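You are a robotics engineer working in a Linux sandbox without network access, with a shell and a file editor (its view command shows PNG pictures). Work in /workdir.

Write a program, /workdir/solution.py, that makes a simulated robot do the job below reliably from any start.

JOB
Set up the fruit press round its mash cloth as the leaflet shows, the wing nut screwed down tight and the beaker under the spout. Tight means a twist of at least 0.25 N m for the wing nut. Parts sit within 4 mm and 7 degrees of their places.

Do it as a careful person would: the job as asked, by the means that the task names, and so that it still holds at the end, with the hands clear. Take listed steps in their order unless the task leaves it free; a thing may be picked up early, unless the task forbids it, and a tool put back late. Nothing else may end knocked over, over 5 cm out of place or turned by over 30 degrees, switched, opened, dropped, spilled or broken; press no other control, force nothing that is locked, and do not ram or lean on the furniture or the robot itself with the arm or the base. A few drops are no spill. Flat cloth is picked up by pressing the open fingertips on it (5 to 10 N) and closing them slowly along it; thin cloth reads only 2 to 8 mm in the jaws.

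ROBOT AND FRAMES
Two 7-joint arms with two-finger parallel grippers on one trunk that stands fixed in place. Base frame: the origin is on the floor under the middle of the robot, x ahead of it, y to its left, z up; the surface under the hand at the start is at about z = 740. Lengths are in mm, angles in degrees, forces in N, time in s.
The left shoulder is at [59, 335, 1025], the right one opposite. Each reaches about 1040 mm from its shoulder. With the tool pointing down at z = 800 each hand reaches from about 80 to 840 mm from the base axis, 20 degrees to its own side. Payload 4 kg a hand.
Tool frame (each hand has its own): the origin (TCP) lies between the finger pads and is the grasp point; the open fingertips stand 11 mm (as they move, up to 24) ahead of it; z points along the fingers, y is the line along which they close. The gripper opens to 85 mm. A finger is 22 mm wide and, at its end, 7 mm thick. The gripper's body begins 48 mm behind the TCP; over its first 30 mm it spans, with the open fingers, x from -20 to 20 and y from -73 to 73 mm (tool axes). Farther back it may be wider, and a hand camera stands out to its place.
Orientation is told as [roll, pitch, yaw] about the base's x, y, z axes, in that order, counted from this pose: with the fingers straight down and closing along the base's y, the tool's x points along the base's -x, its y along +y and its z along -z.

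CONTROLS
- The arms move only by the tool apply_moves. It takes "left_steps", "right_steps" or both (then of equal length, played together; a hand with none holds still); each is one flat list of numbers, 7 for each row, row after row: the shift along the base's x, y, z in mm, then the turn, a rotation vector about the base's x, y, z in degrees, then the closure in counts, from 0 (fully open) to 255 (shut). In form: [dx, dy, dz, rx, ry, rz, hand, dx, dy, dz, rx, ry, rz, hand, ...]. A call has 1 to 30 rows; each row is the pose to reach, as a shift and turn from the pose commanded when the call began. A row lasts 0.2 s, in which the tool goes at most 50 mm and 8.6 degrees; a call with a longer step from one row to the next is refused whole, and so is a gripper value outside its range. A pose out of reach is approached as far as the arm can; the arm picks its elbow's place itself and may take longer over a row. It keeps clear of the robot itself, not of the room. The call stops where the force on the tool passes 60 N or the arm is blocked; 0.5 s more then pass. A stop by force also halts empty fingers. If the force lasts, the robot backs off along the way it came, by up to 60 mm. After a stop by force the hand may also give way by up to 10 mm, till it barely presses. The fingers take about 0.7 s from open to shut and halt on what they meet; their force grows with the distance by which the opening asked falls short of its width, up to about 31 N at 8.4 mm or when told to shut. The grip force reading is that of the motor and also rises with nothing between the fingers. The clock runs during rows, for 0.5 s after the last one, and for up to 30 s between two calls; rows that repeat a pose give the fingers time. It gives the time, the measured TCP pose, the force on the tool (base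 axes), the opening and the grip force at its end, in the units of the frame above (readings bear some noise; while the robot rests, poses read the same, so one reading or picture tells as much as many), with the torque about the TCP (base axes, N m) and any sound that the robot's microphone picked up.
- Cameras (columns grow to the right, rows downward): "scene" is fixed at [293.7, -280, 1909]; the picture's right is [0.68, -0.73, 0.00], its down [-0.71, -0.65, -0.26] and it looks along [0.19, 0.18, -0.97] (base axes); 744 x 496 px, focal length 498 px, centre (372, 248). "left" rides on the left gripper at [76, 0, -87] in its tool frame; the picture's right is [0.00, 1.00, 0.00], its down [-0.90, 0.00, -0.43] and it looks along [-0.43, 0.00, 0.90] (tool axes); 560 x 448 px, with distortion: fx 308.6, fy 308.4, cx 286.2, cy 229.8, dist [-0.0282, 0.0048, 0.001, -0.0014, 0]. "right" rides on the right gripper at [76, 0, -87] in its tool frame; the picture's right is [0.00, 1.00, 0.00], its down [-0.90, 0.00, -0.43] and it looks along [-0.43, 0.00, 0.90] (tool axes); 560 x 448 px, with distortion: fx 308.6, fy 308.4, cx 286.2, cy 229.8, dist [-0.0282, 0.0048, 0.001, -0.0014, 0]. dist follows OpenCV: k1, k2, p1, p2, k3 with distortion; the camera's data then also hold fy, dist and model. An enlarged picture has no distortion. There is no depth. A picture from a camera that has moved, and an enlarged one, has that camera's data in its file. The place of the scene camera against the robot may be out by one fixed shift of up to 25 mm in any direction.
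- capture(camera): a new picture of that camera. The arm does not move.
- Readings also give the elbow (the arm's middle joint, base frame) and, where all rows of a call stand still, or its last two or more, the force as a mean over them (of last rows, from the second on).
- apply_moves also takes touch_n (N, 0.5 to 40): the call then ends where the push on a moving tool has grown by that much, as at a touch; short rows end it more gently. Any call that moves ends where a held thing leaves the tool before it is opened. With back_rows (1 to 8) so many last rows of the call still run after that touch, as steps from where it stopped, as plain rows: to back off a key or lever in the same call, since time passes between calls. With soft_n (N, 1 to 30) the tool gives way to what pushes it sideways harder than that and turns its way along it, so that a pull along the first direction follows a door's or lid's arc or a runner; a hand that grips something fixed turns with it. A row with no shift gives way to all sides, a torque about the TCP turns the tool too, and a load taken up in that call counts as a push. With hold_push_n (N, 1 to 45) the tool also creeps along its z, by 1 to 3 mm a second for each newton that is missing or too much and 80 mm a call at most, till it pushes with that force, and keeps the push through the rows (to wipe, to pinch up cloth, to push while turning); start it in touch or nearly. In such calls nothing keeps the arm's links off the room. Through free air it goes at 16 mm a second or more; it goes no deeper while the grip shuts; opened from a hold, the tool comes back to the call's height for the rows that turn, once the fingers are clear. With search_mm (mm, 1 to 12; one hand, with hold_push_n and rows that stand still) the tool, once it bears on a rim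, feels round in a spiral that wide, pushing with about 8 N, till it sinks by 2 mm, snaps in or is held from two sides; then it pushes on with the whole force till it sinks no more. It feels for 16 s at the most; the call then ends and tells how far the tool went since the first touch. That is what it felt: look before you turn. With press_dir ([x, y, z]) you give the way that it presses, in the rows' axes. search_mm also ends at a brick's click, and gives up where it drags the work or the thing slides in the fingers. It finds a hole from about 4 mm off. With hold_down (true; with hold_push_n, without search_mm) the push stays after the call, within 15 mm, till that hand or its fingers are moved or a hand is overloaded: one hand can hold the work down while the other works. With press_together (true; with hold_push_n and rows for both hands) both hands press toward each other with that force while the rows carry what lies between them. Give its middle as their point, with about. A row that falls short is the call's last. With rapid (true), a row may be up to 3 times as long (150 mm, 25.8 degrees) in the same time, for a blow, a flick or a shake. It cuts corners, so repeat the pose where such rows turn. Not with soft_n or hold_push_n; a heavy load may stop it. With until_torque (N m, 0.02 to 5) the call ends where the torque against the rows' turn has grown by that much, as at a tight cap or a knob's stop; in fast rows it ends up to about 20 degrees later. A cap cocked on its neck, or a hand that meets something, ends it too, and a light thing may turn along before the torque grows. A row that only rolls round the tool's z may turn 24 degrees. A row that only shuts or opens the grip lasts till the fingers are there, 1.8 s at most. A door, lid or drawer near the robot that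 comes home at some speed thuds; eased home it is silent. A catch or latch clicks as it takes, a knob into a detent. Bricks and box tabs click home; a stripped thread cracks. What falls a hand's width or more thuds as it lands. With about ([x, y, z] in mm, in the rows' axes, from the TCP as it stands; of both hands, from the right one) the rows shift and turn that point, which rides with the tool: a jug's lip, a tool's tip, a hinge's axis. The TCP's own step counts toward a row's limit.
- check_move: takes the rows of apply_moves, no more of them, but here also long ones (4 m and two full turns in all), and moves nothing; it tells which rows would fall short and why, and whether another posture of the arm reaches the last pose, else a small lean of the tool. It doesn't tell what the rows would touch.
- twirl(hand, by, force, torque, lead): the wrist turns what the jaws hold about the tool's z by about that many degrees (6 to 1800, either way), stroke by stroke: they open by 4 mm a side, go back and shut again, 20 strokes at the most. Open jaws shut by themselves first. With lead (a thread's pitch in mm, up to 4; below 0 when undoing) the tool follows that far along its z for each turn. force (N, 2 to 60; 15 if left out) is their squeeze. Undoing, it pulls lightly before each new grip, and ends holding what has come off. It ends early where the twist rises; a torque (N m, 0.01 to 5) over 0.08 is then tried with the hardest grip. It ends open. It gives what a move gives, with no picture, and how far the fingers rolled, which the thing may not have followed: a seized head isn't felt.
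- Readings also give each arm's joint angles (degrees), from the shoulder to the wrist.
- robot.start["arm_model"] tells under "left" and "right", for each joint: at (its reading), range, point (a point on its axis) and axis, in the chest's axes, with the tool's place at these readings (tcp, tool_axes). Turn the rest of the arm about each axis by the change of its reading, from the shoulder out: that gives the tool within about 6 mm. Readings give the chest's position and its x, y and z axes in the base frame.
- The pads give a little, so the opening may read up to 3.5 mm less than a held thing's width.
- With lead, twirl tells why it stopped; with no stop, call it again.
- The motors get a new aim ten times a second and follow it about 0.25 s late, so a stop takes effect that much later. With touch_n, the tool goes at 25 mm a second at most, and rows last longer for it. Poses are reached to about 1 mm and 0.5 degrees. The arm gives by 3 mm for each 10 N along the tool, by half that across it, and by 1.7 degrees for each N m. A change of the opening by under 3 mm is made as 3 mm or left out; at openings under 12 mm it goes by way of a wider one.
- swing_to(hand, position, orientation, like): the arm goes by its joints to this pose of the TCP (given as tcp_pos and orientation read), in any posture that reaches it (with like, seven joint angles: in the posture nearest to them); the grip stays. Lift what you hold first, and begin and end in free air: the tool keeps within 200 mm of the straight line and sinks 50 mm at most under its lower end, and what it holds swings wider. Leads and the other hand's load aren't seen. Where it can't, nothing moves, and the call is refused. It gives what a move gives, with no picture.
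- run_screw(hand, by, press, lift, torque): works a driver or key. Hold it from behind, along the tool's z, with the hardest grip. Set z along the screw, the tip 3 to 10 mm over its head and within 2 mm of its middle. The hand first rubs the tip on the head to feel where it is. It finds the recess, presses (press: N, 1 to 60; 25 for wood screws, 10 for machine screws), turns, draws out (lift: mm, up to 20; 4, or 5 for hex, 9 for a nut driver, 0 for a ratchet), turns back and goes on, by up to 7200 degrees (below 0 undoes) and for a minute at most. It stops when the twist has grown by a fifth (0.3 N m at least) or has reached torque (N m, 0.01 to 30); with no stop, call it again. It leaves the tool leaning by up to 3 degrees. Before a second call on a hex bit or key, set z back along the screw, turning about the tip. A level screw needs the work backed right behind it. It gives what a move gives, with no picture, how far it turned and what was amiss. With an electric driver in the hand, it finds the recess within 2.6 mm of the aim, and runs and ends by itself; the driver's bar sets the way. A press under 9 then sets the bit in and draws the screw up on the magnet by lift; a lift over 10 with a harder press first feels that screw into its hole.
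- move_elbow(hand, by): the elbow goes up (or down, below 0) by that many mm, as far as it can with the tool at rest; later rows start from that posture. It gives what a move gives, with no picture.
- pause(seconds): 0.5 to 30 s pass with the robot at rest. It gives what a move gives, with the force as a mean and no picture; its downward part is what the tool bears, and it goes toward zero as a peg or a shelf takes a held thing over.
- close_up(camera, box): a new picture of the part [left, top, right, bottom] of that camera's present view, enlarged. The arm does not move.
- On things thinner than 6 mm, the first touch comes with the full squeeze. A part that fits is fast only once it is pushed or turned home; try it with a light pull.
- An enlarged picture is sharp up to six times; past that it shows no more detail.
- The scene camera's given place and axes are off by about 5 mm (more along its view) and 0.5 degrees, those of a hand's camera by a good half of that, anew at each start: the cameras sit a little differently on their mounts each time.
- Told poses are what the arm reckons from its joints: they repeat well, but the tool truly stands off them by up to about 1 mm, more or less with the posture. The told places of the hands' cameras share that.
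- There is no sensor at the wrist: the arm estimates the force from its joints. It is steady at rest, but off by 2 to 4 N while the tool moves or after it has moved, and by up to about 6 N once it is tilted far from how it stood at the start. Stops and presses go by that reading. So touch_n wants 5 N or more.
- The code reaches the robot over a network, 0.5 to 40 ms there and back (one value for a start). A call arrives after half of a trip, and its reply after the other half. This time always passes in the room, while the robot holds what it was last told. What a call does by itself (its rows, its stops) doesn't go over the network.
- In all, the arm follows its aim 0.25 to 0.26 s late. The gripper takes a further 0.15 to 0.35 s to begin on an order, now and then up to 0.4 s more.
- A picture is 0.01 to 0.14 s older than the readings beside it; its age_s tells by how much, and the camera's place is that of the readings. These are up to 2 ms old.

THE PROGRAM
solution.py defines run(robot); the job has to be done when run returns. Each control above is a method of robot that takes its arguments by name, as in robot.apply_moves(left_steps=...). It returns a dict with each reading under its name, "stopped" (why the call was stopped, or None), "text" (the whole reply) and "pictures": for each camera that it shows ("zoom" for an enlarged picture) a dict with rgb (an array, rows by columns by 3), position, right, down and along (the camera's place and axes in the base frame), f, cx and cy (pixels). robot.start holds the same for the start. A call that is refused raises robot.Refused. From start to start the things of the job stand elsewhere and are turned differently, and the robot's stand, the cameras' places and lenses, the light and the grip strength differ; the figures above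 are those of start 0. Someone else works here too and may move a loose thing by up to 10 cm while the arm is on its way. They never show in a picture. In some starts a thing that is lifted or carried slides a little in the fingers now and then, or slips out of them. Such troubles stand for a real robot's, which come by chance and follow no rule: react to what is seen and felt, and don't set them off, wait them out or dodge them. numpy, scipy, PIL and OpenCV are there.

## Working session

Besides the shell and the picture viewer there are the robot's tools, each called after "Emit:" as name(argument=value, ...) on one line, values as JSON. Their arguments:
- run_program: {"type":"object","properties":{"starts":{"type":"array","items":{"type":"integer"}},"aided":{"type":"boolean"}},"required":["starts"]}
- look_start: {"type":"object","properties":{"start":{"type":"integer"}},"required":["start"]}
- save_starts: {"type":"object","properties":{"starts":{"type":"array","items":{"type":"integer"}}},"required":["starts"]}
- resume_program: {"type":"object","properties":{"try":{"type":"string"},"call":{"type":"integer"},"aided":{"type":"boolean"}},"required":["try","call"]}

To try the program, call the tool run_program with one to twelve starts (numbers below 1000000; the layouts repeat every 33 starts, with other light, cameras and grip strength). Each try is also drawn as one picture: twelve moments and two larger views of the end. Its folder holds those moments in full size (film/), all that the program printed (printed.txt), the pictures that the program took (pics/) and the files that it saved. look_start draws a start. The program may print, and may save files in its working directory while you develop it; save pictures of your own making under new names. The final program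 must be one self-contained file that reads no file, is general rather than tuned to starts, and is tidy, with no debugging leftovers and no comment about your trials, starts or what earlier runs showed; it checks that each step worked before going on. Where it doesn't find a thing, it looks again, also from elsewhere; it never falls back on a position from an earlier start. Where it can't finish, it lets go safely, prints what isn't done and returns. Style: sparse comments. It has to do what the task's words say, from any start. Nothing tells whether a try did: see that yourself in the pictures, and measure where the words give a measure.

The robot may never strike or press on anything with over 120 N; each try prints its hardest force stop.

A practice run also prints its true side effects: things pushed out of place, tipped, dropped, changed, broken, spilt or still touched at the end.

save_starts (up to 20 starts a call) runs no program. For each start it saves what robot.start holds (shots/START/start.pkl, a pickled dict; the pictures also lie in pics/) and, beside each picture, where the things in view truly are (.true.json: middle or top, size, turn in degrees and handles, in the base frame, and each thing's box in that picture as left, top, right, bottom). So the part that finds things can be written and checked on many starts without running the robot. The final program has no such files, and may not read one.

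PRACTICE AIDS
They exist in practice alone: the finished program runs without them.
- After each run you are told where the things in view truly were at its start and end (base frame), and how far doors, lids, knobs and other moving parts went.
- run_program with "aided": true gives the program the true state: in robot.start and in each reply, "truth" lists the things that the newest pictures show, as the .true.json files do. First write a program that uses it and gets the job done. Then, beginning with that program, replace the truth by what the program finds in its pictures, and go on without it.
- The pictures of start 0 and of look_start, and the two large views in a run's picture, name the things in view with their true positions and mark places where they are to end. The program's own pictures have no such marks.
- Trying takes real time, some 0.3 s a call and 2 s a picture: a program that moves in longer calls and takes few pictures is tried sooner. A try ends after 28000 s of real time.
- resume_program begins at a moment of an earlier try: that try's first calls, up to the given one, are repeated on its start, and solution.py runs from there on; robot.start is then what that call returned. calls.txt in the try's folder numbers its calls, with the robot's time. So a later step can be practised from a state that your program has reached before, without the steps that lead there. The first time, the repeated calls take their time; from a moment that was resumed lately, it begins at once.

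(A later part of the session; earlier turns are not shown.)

```bash
cd /workdir; cat src/30_view.py src/35_fit.py
```

```text
# ---------------------------------------------------------------- pictures

def ramp(x, low, high):
    return np.clip((x - low) / (high - low), 0, 1)


def contrast(change):
    """The size of a change of colour, with hue counting for more than brightness."""
    grey = change.mean(-1, keepdims=True)
    return np.sqrt(grey[..., 0] ** 2 + 2.0 * ((change - grey) ** 2).sum(-1))


class Camera:
    """What has been learnt of a camera: how it sits on its mount, where the tool is, and its colour cast."""

    def __init__(self):
        self.mount, self.tool_offsets, self.casts = np.eye(4), [], []

    @property
    def tool(self):
        first = self.tool_offsets[0]
        return moved(first, np.mean([difference(first, offset) for offset in self.tool_offsets[:8]], 0))


class View:
    """A picture and the pose of its camera, whose axes are right, down and along."""

    def __init__(self, picture, camera):
        self.camera = camera
        self.rgb = np.asarray(picture["rgb"])
        self.height, self.width = self.rgb.shape[:2]
        self.told = np.eye(4)
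        axes = np.array([picture[k] for k in ("right", "down", "along")], float).T
        self.told[:3, :3] = Rotation.from_matrix(axes).as_matrix()
        self.told[:3, 3] = picture["position"]
        self.focal = np.array([picture["f"], picture.get("fy", picture["f"])], float)
        self.centre = np.array([picture["cx"], picture["cy"]], float)
        self.dist = picture.get("dist")
        self.tones = cv2.GaussianBlur(self.rgb.astype(np.float32) + 4, (0, 0), 0.8)
        self.screens, self.edge_cache = [], {}

    @property
    def pose(self):
        return self.told @ self.camera.mount

    @property
    def eye(self):
        return self.pose[:3, 3]

    def project(self, points):
        local = apply(inverse(self.pose), points)
        x, y = np.moveaxis(local[..., :2] / np.maximum(local[..., 2:], 1.0), -1, 0)
        if self.dist is not None:
            k1, k2, p1, p2, k3 = self.dist
            r2 = np.minimum(x * x + y * y, 3.0)
            g = 1 + r2 * (k1 + r2 * (k2 + r2 * k3))
            x, y = (x * g + 2 * p1 * x * y + p2 * (r2 + 2 * x * x), y * g + p1 * (r2 + 2 * y * y) + 2 * p2 * x * y)
        return np.stack([x, y], -1) * self.focal + self.centre

    def scale(self, point):
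        """Pixels to the millimetre at this point."""
        return self.focal[0] / max((point - self.eye) @ self.pose[:3, 2], 30.0)

    def at_height(self, pixel, z):
        """The point at this height that shows in this pixel."""
        aim = np.array(pixel, float)
        for _ in range(3):
            ray = self.pose[:3, :3] @ np.r_[(aim - self.centre) / self.focal, 1]
            aim += pixel - self.project(self.eye + 100 * ray)
        return self.eye + ray * (z - self.eye[2]) / min(ray[2], -1e-3)

    def inside(self, pixels, border=2):
        return ((pixels > border) & (pixels < [self.width - border, self.height - border])).all(-1)

    def read(self, image, pixels):
        grid = (pixels - 0.5).astype(np.float32)
        return cv2.remap(image, grid[..., 0], grid[..., 1], cv2.INTER_LINEAR, borderMode=cv2.BORDER_REPLICATE)

    def hidden(self, points, screens):
        out = np.zeros(len(points), bool)
        for shape, pose, margin in screens:
            back = inverse(pose)
            local, eye = apply(back, points), apply(back, self.eye)
            sight = eye - local
            along = np.clip(((shape.middle - local) * sight).sum(1) / (sight * sight).sum(1), 0, 1)
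            near = np.linalg.norm(local + along[:, None] * sight - shape.middle, axis=1) < shape.radius + margin
            near &= ~out
            if near.any():
                out[near] = shape.hides(local[near], eye, margin)
        return out

    def visible(self, shape, pose, screens=()):
        index = shape.facing(apply(inverse(pose), self.eye))
        points = apply(pose, shape.points[index])
        ahead = (points - self.eye) @ self.pose[:3, 2] > 20
        keep = ahead & self.inside(self.project(points))
        index, points = index[keep], points[keep]
        return index[~self.hidden(points, list(screens) + self.screens)]

    def profiles(self, shape, pose, index, reach):
        """Pixels and normals of these edge samples, and contrast and brightness across each, pixel by pixel."""
        points = apply(pose, shape.points[index])
        pixels = self.project(points)
        along = unit(self.project(points + 0.5 * shape.tangents[index] @ pose[:3, :3].T) - pixels)
        across = along[:, ::-1] * [1, -1]
        grid = pixels[:, None] + np.arange(-reach - 1, reach + 2)[:, None] * across[:, None]
        tones = sum(self.read(self.tones, grid + s * along[:, None]) for s in (-1.5, 0, 1.5)) / 3
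        return pixels, across, contrast((tones[:, 2:] - tones[:, :-2]) / 2), tones[:, 1:-1].mean(2)

    def edge_maps(self, tolerance):
        """For eight directions, how surely an edge runs that way within this many pixels."""
        if 0 not in self.edge_cache:
            dx, dy = (cv2.Sobel(np.sqrt(self.tones), cv2.CV_32F, *order) / 8 for order in ((1, 0), (0, 1)))
            angles = np.arange(8, dtype=np.float32) * np.float32(np.pi / 8)
            strength = np.array([contrast(dy * np.cos(a) - dx * np.sin(a)) for a in angles])
            self.edge_cache[0] = ramp(strength, 0.08, 0.6) * (strength / (strength.max(0) + 1e-6)) ** 6
        if tolerance not in self.edge_cache:
            disc = cv2.getStructuringElement(cv2.MORPH_ELLIPSE, (2 * tolerance + 1,) * 2)
            self.edge_cache[tolerance] = np.array([cv2.GaussianBlur(cv2.dilate(m, disc), (0, 0), 0.6 * tolerance)
                                                   for m in self.edge_cache[0]])
        return self.edge_cache[tolerance]

    def learn_cast(self):
        """The table's colour, taken from the bluer part of what lies at its height."""
        grid = np.mgrid[400:800:8, -500:500:8, TABLE:TABLE + 1].reshape(3, -1).T
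        grid = grid[self.inside(self.project(grid))]
        grid = grid[~self.hidden(grid, self.screens)]
        if len(grid) > 200:
            tones = self.read(cv2.blur(self.rgb, (5, 5)), self.project(grid)[None])[0] + 8.0
            warmth = tones[:, 0] / tones[:, 2]
            low, high = np.percentile(warmth, [10, 40])
            self.camera.casts.append(np.median(tones[(warmth >= low) & (warmth <= high)], 0))

    def colours(self):
        """For each paint, how likely each pixel is to show it."""
        smooth = cv2.GaussianBlur(self.rgb.astype(np.float32), (0, 0), 0.6) + 8
        tones = np.log(smooth / np.median(self.camera.casts, 0).astype(np.float32))
        light, rg, gb = tones.mean(2), tones[..., 0] - tones[..., 1], tones[..., 1] - tones[..., 2]
        red = ramp(rg - gb, 0.2, 0.4)
        green = ramp(-rg, 0.1, 0.25) * ramp(gb, 0.05, 0.2)
        bleached = 0.14 * ramp(smooth.max(2), 215, 255)
        wood = ramp(rg + gb + bleached, 0.27, 0.45) * (1 - red) * (1 - green)
        blue = ramp(-rg - gb, 0.1, 0.3)
        plain = (1 - red) * (1 - green) * (1 - wood) * (1 - blue)
        table = (plain > 0.5) & (np.abs(light) < 0.45)
        light = light - (np.median(light[table]) if table.any() else 0)
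        share, around = (cv2.blur(image, (91, 91)) for image in (plain, plain * light))
        dark = plain * ramp(np.minimum(around / (share + 0.01), 0) - light, 0.2, 0.55)
        return dict(red=red, green=green, wood=wood, blue=blue, dark=dark,
                    paper=np.maximum(ramp(light, 0.1, 0.3), red + wood))

    def paint(self, shape, pose, canvas, inks, scale=1.0, corner=(0, 0)):
        """Fills the outline of each solid on the canvas with its ink, the lowest first."""
        points = apply(pose, shape.corners)
        depths = (points - self.eye) @ self.pose[:3, 2]
        pixels = ((self.project(points) - corner) * scale - 0.5).clip(-4000, 4000)
        pixels = np.round(pixels * 16).astype(np.int32)
        for k in np.argsort([points[part, 2].mean() for part in shape.parts]):
            part = shape.parts[k]
            if depths[part].max() > 25:
                cv2.fillConvexPoly(canvas, cv2.convexHull(pixels[part][depths[part] > 5]), inks[k], shift=4)
        return canvas

    def clear_of(self, screens):
        """One where neither the fingers nor these other things show."""
        free = np.ones((self.height, self.width), np.uint8)
        for shape, pose, _ in list(screens) + self.screens:
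            self.paint(shape, pose, free, [0] * len(shape.parts))
        return cv2.erode(free, np.ones((5, 5), np.uint8)).astype(np.float32)


# ---------------------------------------------------------------- fitting shapes to pictures

ON_TABLE = np.array([8, 8, 0.1, 0.03, 0.03, 8])


def edge_pull(view, shape, pose, index, blur):
    """How far each edge sample is from an edge of the picture, its weight, and how that changes as it moves."""
    points = apply(pose, shape.points[index])
    scale = view.scale(apply(pose, shape.middle))
    blur = max(blur * scale, 0.9)
    reach = int(2.2 * blur + 3)
    pixels, across, strength, brightness = view.profiles(shape, pose, index, reach)
    before, middle, after = strength[:, :-2], strength[:, 1:-1], strength[:, 2:]
    peaks = np.where((middle >= before) & (middle > after), ramp(middle / np.sqrt(brightness[:, 1:-1]), 0.12, 1.2), 0)
    offsets = np.arange(1 - reach, reach) + np.clip(
        0.5 * (before - after) / np.minimum(before - 2 * middle + after, -1e-6), -0.5, 0.5)
    votes = np.sqrt(peaks) * np.exp(-0.5 * (offsets / blur) ** 2)
    best = np.arange(len(index)), votes.argmax(1)
    trust = votes[best] ** 2 / (votes.sum(1) + 0.05)
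    length = np.minimum(shape.lengths[index] * scale / 10, 1)
    weights = trust * length / (0.15 + 0.25 * blur ** 2 + (0.15 * scale) ** 2)
    slopes = np.stack([((view.project(points + 0.05 * e) - pixels) * across).sum(1) for e in np.eye(3)], 1) / 0.05
    return offsets[best], weights, slopes, points, votes[best]


def twist_rows(slopes, points, frame):
    return np.c_[slopes @ frame[:3, :3], np.radians(np.cross(points - frame[:3, 3], slopes)) @ frame[:3, :3]]


def nudge(frame, twist):
    """The motion that shifts and turns things along and about the axes of this frame."""
    return frame @ moved(np.eye(4), twist) @ inverse(frame)


def refine(views, things, spread, screens, frame, reach=3.0, twist=np.zeros(6)):
    """The motion, within spread along the frame's axes, that fits these things' edges best, and the fit."""
    for step, blur in enumerate(np.r_[np.geomspace(reach, 0.35, 6), 0.35]):
        motion = nudge(frame, twist)
        if step in (0, 3):
            seen = [(view, thing, view.visible(thing.shape, motion @ thing.pose, screens + screens_of(things, thing)))
                    for view in views for thing in things]
        normal, target, votes = np.diag(1 / spread ** 2), -twist / spread ** 2, []
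        for view, thing, index in seen:
            if len(index) > 3:
                offsets, weights, slopes, points, vote = edge_pull(view, thing.shape, motion @ thing.pose, index, blur)
                rows = twist_rows(slopes, points, shift(*(frame[:3, :3] @ twist[:3])) @ frame)
                normal, target = normal + rows.T @ (rows * weights[:, None]), target + rows.T @ (weights * offsets)
                votes.append(vote)
        if not votes:
            return np.eye(4), 0.0
        twist = twist + np.linalg.solve(normal, target)
    return nudge(frame, twist), np.concatenate(votes).mean()


def settle(views, thing, screens, spread=ON_TABLE, reach=3.0):
    """Fits a thing that lies still to the views; tells how well its edges fit."""
    frame = shift(*apply(thing.pose, thing.shape.middle))
    motion, fit = refine(views, [thing], spread, screens, frame, reach)
    thing.pose = motion @ thing.pose
    return fit


def sweep(views, shape, poses, axes, extent, step, screens):
    """Of these poses, shifted by up to extent along two axes, the one whose edges fit the views best."""
    offsets = np.arange(-extent, extent + 0.1, step)
    shifts = np.stack(np.meshgrid(offsets, offsets), -1).reshape(-1, 2) @ axes
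    found = []
    for pose in poses:
        total, count = np.zeros(len(shifts)), 20
        for view in views:
            index = view.visible(shape, pose, screens)
            index = index[::1 + len(index) // 200]
            if len(index):
                points = apply(pose, shape.points[index])
                along = view.project(points + 0.5 * shape.tangents[index] @ pose[:3, :3].T) - view.project(points)
                ways = np.round(np.arctan2(along[:, 1], along[:, 0]) * 8 / np.pi).astype(int) % 8
                maps = view.edge_maps(int(np.clip(0.6 * step * view.scale(apply(pose, shape.middle)), 1, 8)))
                pixels = view.project(points + shifts[:, None]).clip(0, [view.width - 1, view.height - 1]).astype(int)
                total, count = total + maps[ways, pixels[..., 1], pixels[..., 0]].sum(1), count + len(index)
        found.append((total.max() / count, shift(*shifts[total.argmax()]) @ pose))
    return max(found, key=lambda entry: entry[0])[1]


def sweep_table(views, thing, screens, extent, angle):
    about = shift(*apply(thing.pose, thing.shape.middle))
    poses = [nudge(about, [0, 0, 0, 0, 0, yaw]) @ thing.pose for yaw in range(-angle, angle + 1, 6)]
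    thing.pose = sweep(views, thing.shape, poses, np.eye(3)[:2], extent, 2.0, screens)


def calibrate(views, things):
    """Fits the cameras' mounts together with the poses of the things that they show."""
    cameras = list(dict.fromkeys(view.camera for view in views))
    seen = [(view, k, view.visible(thing.shape, thing.pose, screens_of(things, thing)))
            for view in views for k, thing in enumerate(things)]
    spread = np.r_[np.tile([3, 3, 5, 0.4, 0.4, 0.4], len(cameras)), np.tile(ON_TABLE, len(things))]
    total = np.zeros(len(spread))
    for blur in (3.5, 2.5, 2.0, 1.5, 1.0, 0.7, 0.5, 0.35, 0.35):
        normal, target = np.diag(1 / spread ** 2), -total / spread ** 2
        frames = [shift(*thing.pose[:3, 3]) for thing in things]
        for view, k, index in seen:
            if len(index) > 20:
                offsets, weights, slopes, points, _ = edge_pull(view, things[k].shape, things[k].pose, index, blur)
                rows = np.c_[-twist_rows(slopes, points, view.pose), twist_rows(slopes, points, frames[k])]
                columns = (6 * np.array([[cameras.index(view.camera)], [len(cameras) + k]]) + np.arange(6)).ravel()
                normal[np.ix_(columns, columns)] += rows.T @ (rows * weights[:, None])
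                target[columns] += rows.T @ (weights * offsets)
        step = np.linalg.solve(normal, target)
        total += step
        for camera, change in zip(cameras, step.reshape(-1, 6)):
            camera.mount = camera.mount @ moved(np.eye(4), change)
        for thing, frame, change in zip(things, frames, step.reshape(-1, 6)[len(cameras):]):
            thing.pose = nudge(frame, change) @ thing.pose


def screens_of(things, but=None):
    return [(thing.shape, thing.pose, 0.3) for thing in things if thing is not but]


# ---------------------------------------------------------------- finding things by colour and outline

class Patch:
    """The part of a view round some pixels, shrunk so that outlines can be matched against it quickly."""

    def __init__(self, view, kind, free, pixel, scale, slack=0.0):
        self.view, self.kind = view, kind
        self.scale = min(1.0, 40 / (kind.shape.radius * scale))
        self.half = int(1.45 * kind.shape.radius * scale * self.scale) + 6
        self.slack = int(slack * self.scale)
        size = 2 * (self.half + self.slack)
        warp = np.c_[np.eye(2) * self.scale, size / 2 - 0.5 + (0.5 - np.asarray(pixel)) * self.scale]

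        def cut(image):
            return cv2.warpAffine(cv2.GaussianBlur(image, (0, 0), 0.4 / self.scale), warp, (size, size))

        self.pixel, self.free = np.asarray(pixel), cut(free)
        self.maps = {paint: cut(view.colours[paint] * free) for paint in kind.paints}

    def masks(self, pose):
        inks = [1 + (self.kind.paints.index(p) + 1 if p in self.kind.paints else 0) for p in self.kind.shape.paints]
        canvas = np.zeros((2 * self.half,) * 2, np.uint8)
        corner = self.view.project(apply(pose, self.kind.shape.middle)) - self.half / self.scale
        self.view.paint(self.kind.shape, pose, canvas, inks, self.scale, corner)
        near = cv2.dilate((canvas > 0).astype(np.float32), np.ones((3, 3), np.uint8))
        ring = cv2.dilate(near, np.ones((7, 7), np.uint8)) - near
        return [(canvas == k + 2).astype(np.float32) for k in range(len(self.kind.paints))], ring

    def match(self, pose):
        """The best score that this pose reaches when shifted over the table, and the shifted pose."""
        masks, ring = self.masks(pose)
        area = sum(mask.sum() for mask in masks) + 1e-6
        score = sum(cv2.matchTemplate(2 * self.maps[paint] - self.free, mask, cv2.TM_CCORR)
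                    for paint, mask in zip(self.kind.paints, masks)) / area
        score -= cv2.matchTemplate(sum(self.maps.values()), ring, cv2.TM_CCORR) / (ring.sum() + 1e-6)
        _, best, _, place = cv2.minMaxLoc(score)
        middle = apply(pose, self.kind.shape.middle)
        found = self.view.at_height(self.pixel + (np.array(place) - self.slack) / self.scale, middle[2])
        return best, shift(*(found - middle)) @ pose


def colour_fit(views, kind, pose, screens):
    """How well the colours in and round the outline fit, and in how many whole views that was seen."""
    total = count = 0.0
    for view in views:
        middle = apply(pose, kind.shape.middle)
        if (middle - view.eye) @ view.pose[:3, 2] > 40 and view.inside(view.project(middle), -60):
            patch = Patch(view, kind, view.clear_of(screens), view.project(middle), view.scale(middle))
            masks, ring = patch.masks(pose)
            shown = sum((mask * patch.free).sum() for mask in masks)
            if shown > 3:
                inside = sum((mask * patch.maps[paint]).sum() for paint, mask in zip(kind.paints, masks)) / shown
                outside = (ring * sum(patch.maps.values())).sum() / max((ring * patch.free).sum(), 0.3 * ring.sum())
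                share = (shown / sum(mask.sum() for mask in masks)) ** 2
                total, count = total + share * (inside - outside), count + share
    return total / max(count, 1e-6), count


def sightings(view, kind, rests, screens, floor):
    """Scores and poses of the likeliest place of this kind in each patch of its colour."""
    free = view.clear_of(screens)
    marked = (view.colours[kind.paints[0]] * free > 0.5).astype(np.uint8)
    marked = cv2.morphologyEx(marked, cv2.MORPH_CLOSE, np.ones((5, 5), np.uint8))
    for left, top, width, height, area in cv2.connectedComponentsWithStats(marked)[2][1:]:
        pixel = np.array([left + width / 2, top + height / 2])
        middle = view.at_height(pixel, floor + apply(rests[0], kind.shape.middle)[2])
        scale = view.scale(middle)
        if not (280 < middle[0] < 1100 and abs(middle[1]) < 800 and area > kind.least_area * scale ** 2):
            continue
        size = kind.shape.radius * scale
        patch = Patch(view, kind, free, pixel, scale, max(max(width, height) / 2 - 0.4 * size, 0.45 * size))
        for rest in rests:
            lying = shift(*middle[:2], floor) @ shift(*-apply(rest, kind.shape.middle)[:2])
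            period = kind.period if tilt(rest) < 1 else 360
            about = shift(*middle)
            best = max((patch.match(nudge(about, [0, 0, 0, 0, 0, yaw]) @ lying @ rest)
                        for yaw in range(0, period, 15)), key=lambda found: found[0])
            if best[0] > 0.15:
                about = shift(*apply(best[1], kind.shape.middle))
                yield max((patch.match(nudge(about, [0, 0, 0, 0, 0, yaw]) @ best[1]) for yaw in range(-9, 10, 3)),
                          key=lambda found: found[0])


def find(views, kind, count, known, rests=None, floor=None):
    """Up to count things of this kind that the views show, besides the known ones."""
    found = []
    while len(found) < count:
        screens, scored = screens_of(known + found), []
        seen = [sighting for view in views
                for sighting in sightings(view, kind, rests or [kind.upright], screens, floor or TABLE)]
        for _, pose in sorted(seen, key=lambda sighting: -sighting[0])[:10 * count]:
            if not any(alike(kind, pose, other.pose) for _, other in scored):
                thing = Thing(kind, pose)
                if kind is NUT:
                    sweep_table(views, thing, screens, 14, 24)
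                edges = settle(views, thing, screens, reach=2 if kind is NUT else 5)
                colours, shown = colour_fit(views, kind, thing.pose, screens)
                note(f"  {kind.name} {thing.pose[:2, 3].round()} {heading(thing.pose):.0f} {_:.2f} e{edges:.2f} c{colours:.2f} n{shown:.1f}")  # dev
                scored.append((edges * colours * min(shown / 0.5, 1), thing))
        before = len(found)
        for score, thing in sorted(scored, key=lambda entry: -entry[0]):
            if score > kind.least_score and len(found) < count and not any(overlap(thing, t) for t in known + found):
                found.append(thing)
        if len(found) == before:
            break
    return found


def find_leaflet(views, known):
    """The leaflet, by the foot of its sheet in a plan of the table pieced together from the views."""
    grid = np.moveaxis(np.mgrid[620:1120:4, -800:800:4, TABLE:TABLE + 1][..., 0], 0, -1)
    total, count = np.zeros(grid.shape[:2]), 0.5
    for view in views:
        pixels = view.project(grid)
        free = view.read(view.clear_of(screens_of(known)), pixels) * view.inside(pixels)
        total, count = total + free * (2 * view.read(view.colours["paper"], pixels) - 1), count + free
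    plan = (total / count).astype(np.float32)
    pattern = np.zeros((61, 141), np.float32)
    pattern[24:36, 9:132] = -1
    pattern[30:36, 17:124] = 1
    found = []
    for yaw in range(-30, 31, 2):
        turned = cv2.warpAffine(pattern, cv2.getRotationMatrix2D((70, 30), yaw, 1), pattern.shape[::-1])
        scores = cv2.filter2D(plan, -1, turned, borderType=cv2.BORDER_CONSTANT)
        place = grid[np.unravel_index(scores.argmax(), scores.shape)]
        found.append((scores.max(), shift(*place) @ turn(z=yaw)))
    leaflet = Thing(LEAFLET, max(found, key=lambda entry: entry[0])[1])
    fit = settle(views, leaflet, screens_of(known), reach=7)
    note(f"  leaflet {leaflet.pose[:2, 3].round()} {heading(leaflet.pose):.0f} {max(f[0] for f in found):.0f} e{fit:.2f}")  # dev
    return [leaflet] if fit > 0.3 else []


def alike(kind, a, b, distance=10, angle=12):
    steps = [difference(a @ same, b) for same in likenesses(kind)]
    return any(np.linalg.norm(s[:3]) < distance and np.linalg.norm(s[3:]) < angle for s in steps)


def overlap(a, b):
    return any((y.shape.distance(apply(inverse(y.pose) @ x.pose, x.shape.points)) < -1).mean() > 0.04
               for x, y in ((a, b), (b, a))) or a.kind is b.kind and alike(a.kind, a.pose, b.pose)
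```

```bash
cd /workdir; cat src/40_plan.py src/45_places.py src/50_rig.py
```

```text
# ---------------------------------------------------------------- grips

class Grip:
    """A way to pinch a part: the tool's pose in the part's frame."""

    def __init__(self, pose, width, cost):
        self.pose, self.width, self.cost = pose, width, cost


def pinches(frame, width, face, anchors, cost=0.0):
    """Grips that close along the frame's y on a face (x0, x1, z0, z1), leaning every way about that line."""
    x0, x1, z0, z1 = face
    spots = np.stack(np.meshgrid(np.linspace(x0, x1, 25), [0.0], np.linspace(z0, z1, 11)), -1).reshape(-1, 3)
    area = (x1 - x0) * (z1 - z0)
    for (x, z), lean, bite, flip in itertools.product(anchors, range(-180, 180, 8), (-1, 2, 5, 8), (0, 180)):
        tip = shift(x, 0, z) @ turn(y=lean + 4) @ turn(y=180) @ turn(z=flip) @ shift(z=bite)
        local = apply(inverse(tip), spots)
        held = ((np.abs(local[:, 0]) < 11) & (local[:, 2] < 0) & (local[:, 2] > -37)).mean() * area / min(area, 280)
        if held > 0.35:
            yield Grip(frame @ tip @ shift(z=-fingertip(width)), width, cost + 3 * max(1 - held, 0) ** 2 + abs(x) / 90)


@functools.lru_cache(maxsize=None)
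def grips_of(kind):
    across, along = turn(z=90), (0, 12, -12, 22, -22, 29, -29)
    families = {
        BASKET: [(turn(z=25.2 * k) @ shift(59.9) @ across, 7, (-10, 10, 70, 92), [(0, 83)], 0.25 * k * k)
                 for k in range(-2, 3)],
        BOARD: [(shift(NOTCH) @ across, 14, (-40, 40, 12, 25), [(x, 19) for x in along])],
        BLOCK: [(np.eye(4), 14, (-40, 40, 1.5, 18.5), [(x, 11) for x in along]),
                (across, 80, (-7, 7, 0, 20), [(0, 10)], 2.5)],
        PLATE: [(np.eye(4), 30, (-1, 1, 9, 20), [(0, 13)])],
        NUT: [(np.eye(4), 27.6, (-1, 1, 2, 18), [(0, 9)])],
        STAPLE: [(across, 30, (-3, 3, 3, 16), [(0, 9)]), (np.eye(4), 6, (-15, 15, 4, 16), [(0, 10)], 0.3)],
        BEAKER: [(np.eye(4), 49.5, (-1, 1, 26, 49), [(0, 33), (6, 33), (-6, 33)]),
                 (shift(y=21.5), 6, (-8, 8, 36, 52), [(0, 42)], 2.0)]}
    return [grip for family in families[kind] for grip in pinches(*family)]


# ---------------------------------------------------------------- clearance and routes

ROOMY = 20.0


def clearance(side, poses, balls, things):
    """For each tool pose, how far the balls it carries and the forearm stay from the things and the table."""
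    poses = np.asarray(poses)
    points = balls[:, :3] @ poses[:, :3, :3].transpose(0, 2, 1) + poses[:, None, :3, 3]
    wrist = poses[:, :3, 3] - HAND_LENGTH * poses[:, :3, 2]
    forearm = np.linspace(wrist, posture(side, poses)[4], 7, axis=1)
    points, radii = np.concatenate([points, forearm], 1), np.r_[balls[:, 3], np.full(7, 52.0)]
    x, y, z = np.moveaxis(points, 2, 0).astype(np.float32)
    gaps = np.minimum((z - radii).min(1) - TABLE, ROOMY)
    reach = (radii + ROOMY).astype(np.float32)
    for thing in things:
        corners = apply(thing.pose, thing.shape.corners).astype(np.float32)
        low, high = corners.min(0), corners.max(0)
        which, ball = np.nonzero((z < high[2] + reach) & (x > low[0] - reach) & (x < high[0] + reach)
                                 & (y > low[1] - reach) & (y < high[1] + reach))
        if len(which):
            distances = thing.shape.distance(apply(inverse(thing.pose), points[which, ball]))
            np.minimum.at(gaps, which, distances - radii[ball] - (10 if thing.kind is LEAFLET else 0))
    return gaps


def hand_balls(gap, load=None, in_hand=None):
    balls = gripper_balls(round(min(gap, OPEN)))
    if load is None:
        return balls
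    points = apply(in_hand, load.points[::max(1, len(load.points) // 250)])
    return np.r_[balls, np.c_[points, np.zeros(len(points))]]


def within_reach(side, course):
    """This course, drawn in toward the shoulder until the arm reaches it."""
    course = course.copy()
    inward = unit(SHOULDER[:2] * [1, side] - course[:2])
    while posture(side, from_course(side, course))[0][0] > 705 and course[0] > 300:
        course[:2] += 8 * inward
    return course


def plan_route(side, start, goal, balls, things, rng):
    """Courses from start to goal that keep in reach, clear of the things and well above the table."""
    ends = from_course(side, [start, goal])
    end_gaps, end_strain = clearance(side, ends, balls, things), strain(side, ends, True).max()

    def lowest(poses):
        return (poses[:, 2, :3] @ balls[:, :3].T - balls[:, 3]).min(1) + poses[:, 2, 3]

    def length(route):
        return np.abs(np.diff(route, axis=0) * [1, 1, 1, 1.5, 2, 2]).max(1)

    def passable(route):
        poses = from_course(side, np.concatenate([np.linspace(a, b, int(d / 12) + 2)
                                                  for a, b, d in zip(route, route[1:], length(route))]))
        if strain(side, poses, True).max() > max(1, end_strain + 0.02):
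            return False
        away = poses[:, None, :3, 3] - ends[:, :3, 3]
        floor = (lowest(ends) - 12 + 0.8 * np.linalg.norm(away[..., :2], axis=2)).min(1)
        if (lowest(poses) < np.minimum(floor, TABLE + 100)).any():
            return False
        need = np.minimum((end_gaps - 1.5 + 0.06 * np.linalg.norm(away, axis=2)).min(1), 18)
        return all((clearance(side, poses[k::4], balls, things) >= need[k::4]).all() for k in range(min(4, len(poses))))

    def above(course, z):
        return within_reach(side, np.r_[course[:2], max(course[2], z), course[3:]])

    routes = [[start, goal]]
    for z in range(860, 1150, 35):
        a, b = above(start, z), above(goal, z)
        routes += [[start, a, goal], [start, b, goal], [start, a, b, goal]]
    for attempt in range(4):
        for route in sorted((np.array(r) for r in routes), key=lambda r: (length(r) + 60).sum()):
            if passable(route):
                return route[np.r_[True, length(route) > 0.01]]
        routes = []
        for _ in range(80):
            z = rng.uniform(880, 1130)
            a, b = (above(c + rng.normal(0, [15, 15, 0, 0, 0, 0]) * attempt, z) for c in (start, goal))
            between = a + rng.uniform(0.2, 0.8) * (b - a) + rng.normal(0, [90, 90, 40, 0, 0, 0])
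            between[4:] *= rng.uniform(1 - 0.3 * attempt, 1)
            routes.append([start, a, within_reach(side, between), b, goal])
    return None


# ---------------------------------------------------------------- choosing how to take a part and put it down

LIFT = 45.0


class Spot:
    """Where a part is to be put: poses that will do, and the way in, as shifts in the base frame."""

    def __init__(self, poses, way_in, entry=((0, 0, 0),), slack=3.0):
        self.poses, self.way_in, self.slack = np.asarray(poses), np.asarray(way_in, float), slack
        self.entry = np.r_[self.way_in[-1:], entry]

    def at_height(self, z):
        """The shift on the last stretch of the way in, at this height above the seat."""
        return np.array([*(np.interp(z, self.entry[::-1, 2], self.entry[::-1, k]) for k in (0, 1)), z])


def awkwardness(side, poses, shifts):
    """A cost for tool poses, also when shifted so; infinite where the arm should not try."""
    worst = np.max([strain(side, shift(*s) @ poses) for s in [(0, 0, 0), *shifts]], axis=0)
    lean = np.degrees(np.arccos(np.clip(-poses[..., 2, 2], -1, 1)))
    sight = poses[..., 2, :3] @ unit(LENS)
    cost = 1.5 * worst ** 2 + (lean / 55) ** 2 + 2 * ramp(-sight, -0.8, -0.3)
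    return np.where((worst < 1) & (lean < 70) & (side * poses[..., 1, 3] > -400), cost, np.inf)


def tightness(gap):
    return np.where(gap > 1.2, 1.2 * (1 - np.minimum(gap, 6) / 6) ** 2, np.inf)


def pick_opening(side, tool, width, things):
    """The opening with which to come down round a part, and a cost for how tight that is."""
    path = [raised(tool, dz) for dz in (0, 12, 25, LIFT)]
    options = [(tightness(clearance(side, path, hand_balls(width + 2 * slack), things).min()) + extra,
                min(width + 2 * slack, OPEN)) for slack, extra in ((9, 0), (4.5, 0.4))]
    return min(options)


def ways_out(tool):
    return [unit(UP - tool[:3, 2]), -tool[:3, 2], UP, unit(UP - 3 * tool[:3, 2] * [1, 1, 0])]


def way_out(side, tool, gap, things):
    """The shift that takes the open hand away from a part, and the least clearance on the way."""
    options = []
    for way in ways_out(tool):
        path = np.array([shift(*(d * way)) @ tool for d in (0, 8, 16, 28, 42, 58)])
        if strain(side, path, True).max() < 1:
            gaps = clearance(side, path, hand_balls(gap), things)
            options.append((min(gaps.min(), 2.5) + 0.02 * gaps.sum(), gaps.min(), 58 * way))
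    return max(options, key=lambda option: option[0])[1:] if options else (-1.0, 58 * UP)


def put_cost(side, kind, grip, pose, spot, things):
    tool = pose @ grip.pose
    corners = np.r_[spot.way_in, [[0, 0, 0]]]
    path = [shift(*s) @ tool for a, b in zip(corners, corners[1:]) for s in np.linspace(a, b, 3)]
    gap = clearance(side, path, hand_balls(grip.width), things).min()
    if gap > 1.2:
        gap = min(gap, 2.5 + way_out(side, tool, grip.width + 2 * spot.slack, things + [Thing(kind, pose)])[0],
                  clearance(side, [tool], hand_balls(grip.width + 2 * spot.slack), things)[0] + 1)
    return tightness(gap)


class Move:
    """One part taken by one arm with one grip, from a pose to a pose."""

    def __init__(self, cost, side, grip, source, target):
        self.cost, self.side, self.grip, self.source, self.target = cost, side, grip, source, target


def choose_move(thing, spot, things, sides, bound=np.inf, shunned=()):
    """The best way to bring a thing to a spot in one go, or None; sides maps each arm's side to an extra cost."""
    grips = grips_of(thing.kind)
    poses = np.array([grip.pose for grip in grips])
    sources = thing.pose @ np.array(likenesses(thing.kind))
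    others = [other for other in things if other is not thing]
    usable = np.flatnonzero(((spot.poses[:, None] @ poses)[..., 2, 2] < -0.4).any(0))
    queue = []
    for side, extra in sides.items():
        take = awkwardness(side, sources[:, None] @ poses[usable], [LIFT * UP])
        put = awkwardness(side, spot.poses[:, None] @ poses[usable], spot.way_in)
        for k in np.flatnonzero(np.isfinite(take.min(0) + put.min(0))):
            grip = grips[usable[k]]
            cost = extra + grip.cost + sum(3.0 for old in shunned if np.abs(difference(old.pose, grip.pose)).max() < 10)
            queue.append((cost + take[:, k].min() + put[:, k].min(), cost, side, grip, take[:, k], put[:, k]))
    best = None
    for least, cost, side, grip, take, put in sorted(queue, key=lambda entry: entry[0]):
        if least >= bound:
            break
        put, j = cheapest(put, bound - cost - take.min(),
                          lambda js: clearance(side, spot.poses[js] @ grip.pose,
                                               hand_balls(grip.width + 2 * spot.slack), others) + 1,
                          lambda j: put_cost(side, thing.kind, grip, spot.poses[j], spot, others))
        if j is None:
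            continue
        take, i = cheapest(take, bound - cost - put,
                           lambda js: clearance(side, sources[js] @ grip.pose, hand_balls(grip.width + 9), others),
                           lambda i: pick_opening(side, sources[i] @ grip.pose, grip.width, things)[0])
        if cost + put + take < bound:
            best = Move(cost + put + take, side, grip, sources[i], spot.poses[j])
            bound = best.cost - 0.1
    return best


def cheapest(costs, bound, quick_gaps, full_cost):
    """The least sum under the bound of a known cost and one that is slow to find, and its index."""
    best = np.inf, None
    hopeful = np.flatnonzero(costs < bound)
    if len(hopeful):
        for least, index in sorted(zip(costs[hopeful] + tightness(quick_gaps(hopeful)), hopeful)):
            if least >= min(bound, best[0] - 0.1):
                break
            best = min(best, (costs[index] + full_cost(index), index), key=lambda entry: entry[0])
    return best


# ---------------------------------------------------------------- the leaflet's places, in the base's frame

class Place:
    """A part's pose in the press, its way there through the air, and its way on while it slides in."""

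    def __init__(self, name, kind, pose, way_in, entry=((0, 0, 0),)):
        self.name, self.kind, self.pose = name, kind, pose
        self.way_in, self.entry = np.array(way_in, float), np.array(entry, float)


def pair(name, kind, pose, way_in, entry=((0, 0, 0),)):
    """Two places opposite each other."""
    return [Place(name, kind, T @ pose, apply(T, way_in), apply(T, entry)) for T in (turn(z=0), turn(z=180))]


LAYER = CLOTH_TOP + BATTEN_TOP - 6
STEPS = [
    pair("basket half", BASKET, shift(z=TRAY_FLOOR), [(34, 0, 50), (30, 0, 22), (2.5, 0, 19)],
         [(2.5, 0, 9), (0.5, 0, 4), (0.3, 0, 0)]),
    pair("staple", STAPLE, shift(0, LUG_HOLE[1], TRAY_FLOOR + LUG_TOP), [(0, 8, 55), (0, 0, 27)]),
    pair("half board", BOARD, shift(z=CLOTH_TOP), [(28, 0, 45), (25, 0, 28), (0, 0, 25)]),
    pair("lower block", BLOCK, shift(0, NOTCH, LAYER), [(0, 16, 35), (0, 0, 11)]),
    pair("upper block", BLOCK, shift(NOTCH, 0, LAYER + 14) @ turn(z=90), [(16, 0, 35), (0, 0, 11)]),
    [Place("pressure plate", PLATE, shift(z=LAYER + 34), [(0, 0, 62), (0, 0, 47)])],
    [Place("wing nut", NUT, shift(z=SPINDLE_TOP - 3), [(0, 0, 24), (0, 0, 8)])],
    [Place("beaker", BEAKER, shift(*BEAKER_SPOT), [(0, -19, 32), (0, -18, 6), (0, 0, 5)])]]


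def spot_of(place, base):
    turns = [turn(z=yaw) for yaw in range(0, 360, 15)] if place.kind is NUT else likenesses(place.kind)
    return Spot(base @ place.pose @ np.array(turns), place.way_in @ base[:3, :3].T, place.entry @ base[:3, :3].T)


# ---------------------------------------------------------------- the robot's controls

class Arm:
    """One arm with its gripper and camera."""

    def __init__(self, rig, name):
        self.rig, self.name, self.side = rig, name, SIDES[name]
        self.camera = Camera()
        self.closure = 0
        self.aim = self.pose
        self.load = self.hold = self.grasp = self.grip = self.view = None
        self.parked = False

    def reading(self, what):
        return self.rig.readings[f"{self.name}_{what}"]

    @property
    def pose(self):
        pose = shift(*self.reading("tcp_pos"))
        pose[:3, :3] = Rotation.from_euler("xyz", self.reading("orientation"), degrees=True).as_matrix() @ DOWNWARD
        return pose

    @property
    def gap(self):
        return self.reading("finger_gap")

    @property
    def force(self):
        return np.array(self.reading("force"))

    @property
    def course(self):
        return to_course(self.side, self.pose, self.reading("joint angles")[6])

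    def rows(self, poses):
        rows, last = [], np.zeros(3)
        for pose in poses:
            step = difference(self.aim, pose)
            other = step[3:] - 360 * unit(step[3:])
            last = min(step[3:], other, key=lambda r: np.linalg.norm(r - last))
            rows += [*step[:3], *last, self.closure]
        return {f"{self.name}_steps": [round(float(v), 3) for v in rows]}

    def play(self, poses, **options):
        """Runs through the poses, one a row; tells why it ended early, or None."""
        for first in range(0, len(poses), 30):
            chunk = poses[first:first + 30]
            reply = self.rig.call("apply_moves", **self.rows(chunk), **options)
            trouble = reply["stopped"] or ("out of reach" if "out of reach" in reply["text"] else None)
            self.aim = self.halted_on([self.aim] + list(chunk), trouble) if trouble else chunk[-1]
            if trouble:
                return trouble
        return None

    def halted_on(self, poses, trouble):
        """After a stop the commanded pose lies on the line of the row in which it came."""
        row = re.search(r"row (\d+)", trouble)
        if row and 0 < int(row[1]) < len(poses):
            weights = np.array([1, 1, 1, 3, 3, 3]) ** 2
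            for k in range(int(row[1]), 0, -1):
                line = difference(poses[k - 1], poses[k])
                if line @ line > 0.01:
                    share = (difference(poses[k - 1], self.pose) * weights) @ line / ((line * weights) @ line)
                    aim = moved(poses[k - 1], share * line)
                    return aim if np.abs(difference(aim, self.pose)).max() < 3 else self.pose
        return self.pose

    def paced(self, courses, speed):
        """Rows through these courses that start and end gently."""
        poses = []
        for a, b in zip(courses, courses[1:]):
            fine = from_course(self.side, np.linspace(a, b, 9))
            steps = np.array([difference(p, q) for p, q in zip(fine, fine[1:])])
            count = 8 * max(np.linalg.norm(steps[:, :3], axis=1).max() / speed,
                            np.linalg.norm(steps[:, 3:], axis=1).max() / min(8.0, speed / 3))
            pace = np.minimum(np.arange(1, np.ceil(count) + 3), np.arange(np.ceil(count) + 2, 0, -1)).clip(0, 3)
            while pace.sum() < 3 * count:
                pace = np.insert(pace, len(pace) // 2, min(3, pace.max() + 1))
            share = np.cumsum(pace) / pace.sum()
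            poses += list(from_course(self.side, a + share[:, None] * (b - a)))
        return poses

    def glide(self, goal, speed=20.0, **options):
        """A short straight move; speed in mm a row."""
        step = difference(self.aim, goal)
        count = int(np.ceil(max(np.linalg.norm(step[:3]) / speed, np.linalg.norm(step[3:]) / 6, 1)))
        return self.play([moved(self.aim, step * (i + 1) / count) for i in range(count)] + [goal], **options)

    def ask_gap(self, gap):
        """The opening that goes with the next rows."""
        self.closure = int(np.clip(round((OPEN - gap) / 0.334), 0, 255))

    def set_gap(self, gap):
        self.ask_gap(gap)
        return self.play([self.aim] * 2)

    def look(self, at=None, radius=0.0):
        """A picture of the hand's camera; enlarged round a ball if one is given."""
        if at is None:
            picture = self.rig.robot.capture(camera=self.name)["pictures"][self.name]
        else:
            whole = self.view
            size = np.clip(2 * radius * whole.scale(at), 120, whole.height) * np.array([1.25, 1])
            corner = np.clip(whole.project(at) - size / 2, 0, [whole.width, whole.height] - size)
            box = [int(v) for v in np.r_[corner, corner + size]]
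            picture = self.rig.robot.close_up(camera=self.name, box=box)["pictures"]["zoom"]
        view = View(picture, self.camera)
        self.camera.tool_offsets.append(inverse(view.told) @ self.pose)
        view.tool = view.told @ self.camera.tool
        view.screens.append((gripper_shape(round(self.gap)), view.tool, 1.5))
        if at is None:
            self.view = view
        return view


class Rig:
    def __init__(self, robot):
        self.robot = robot
        self.readings = robot.start
        self.arms = [Arm(self, name) for name in SIDES]

    def call(self, control, **arguments):
        self.readings = getattr(self.robot, control)(**arguments)
        return self.readings
```

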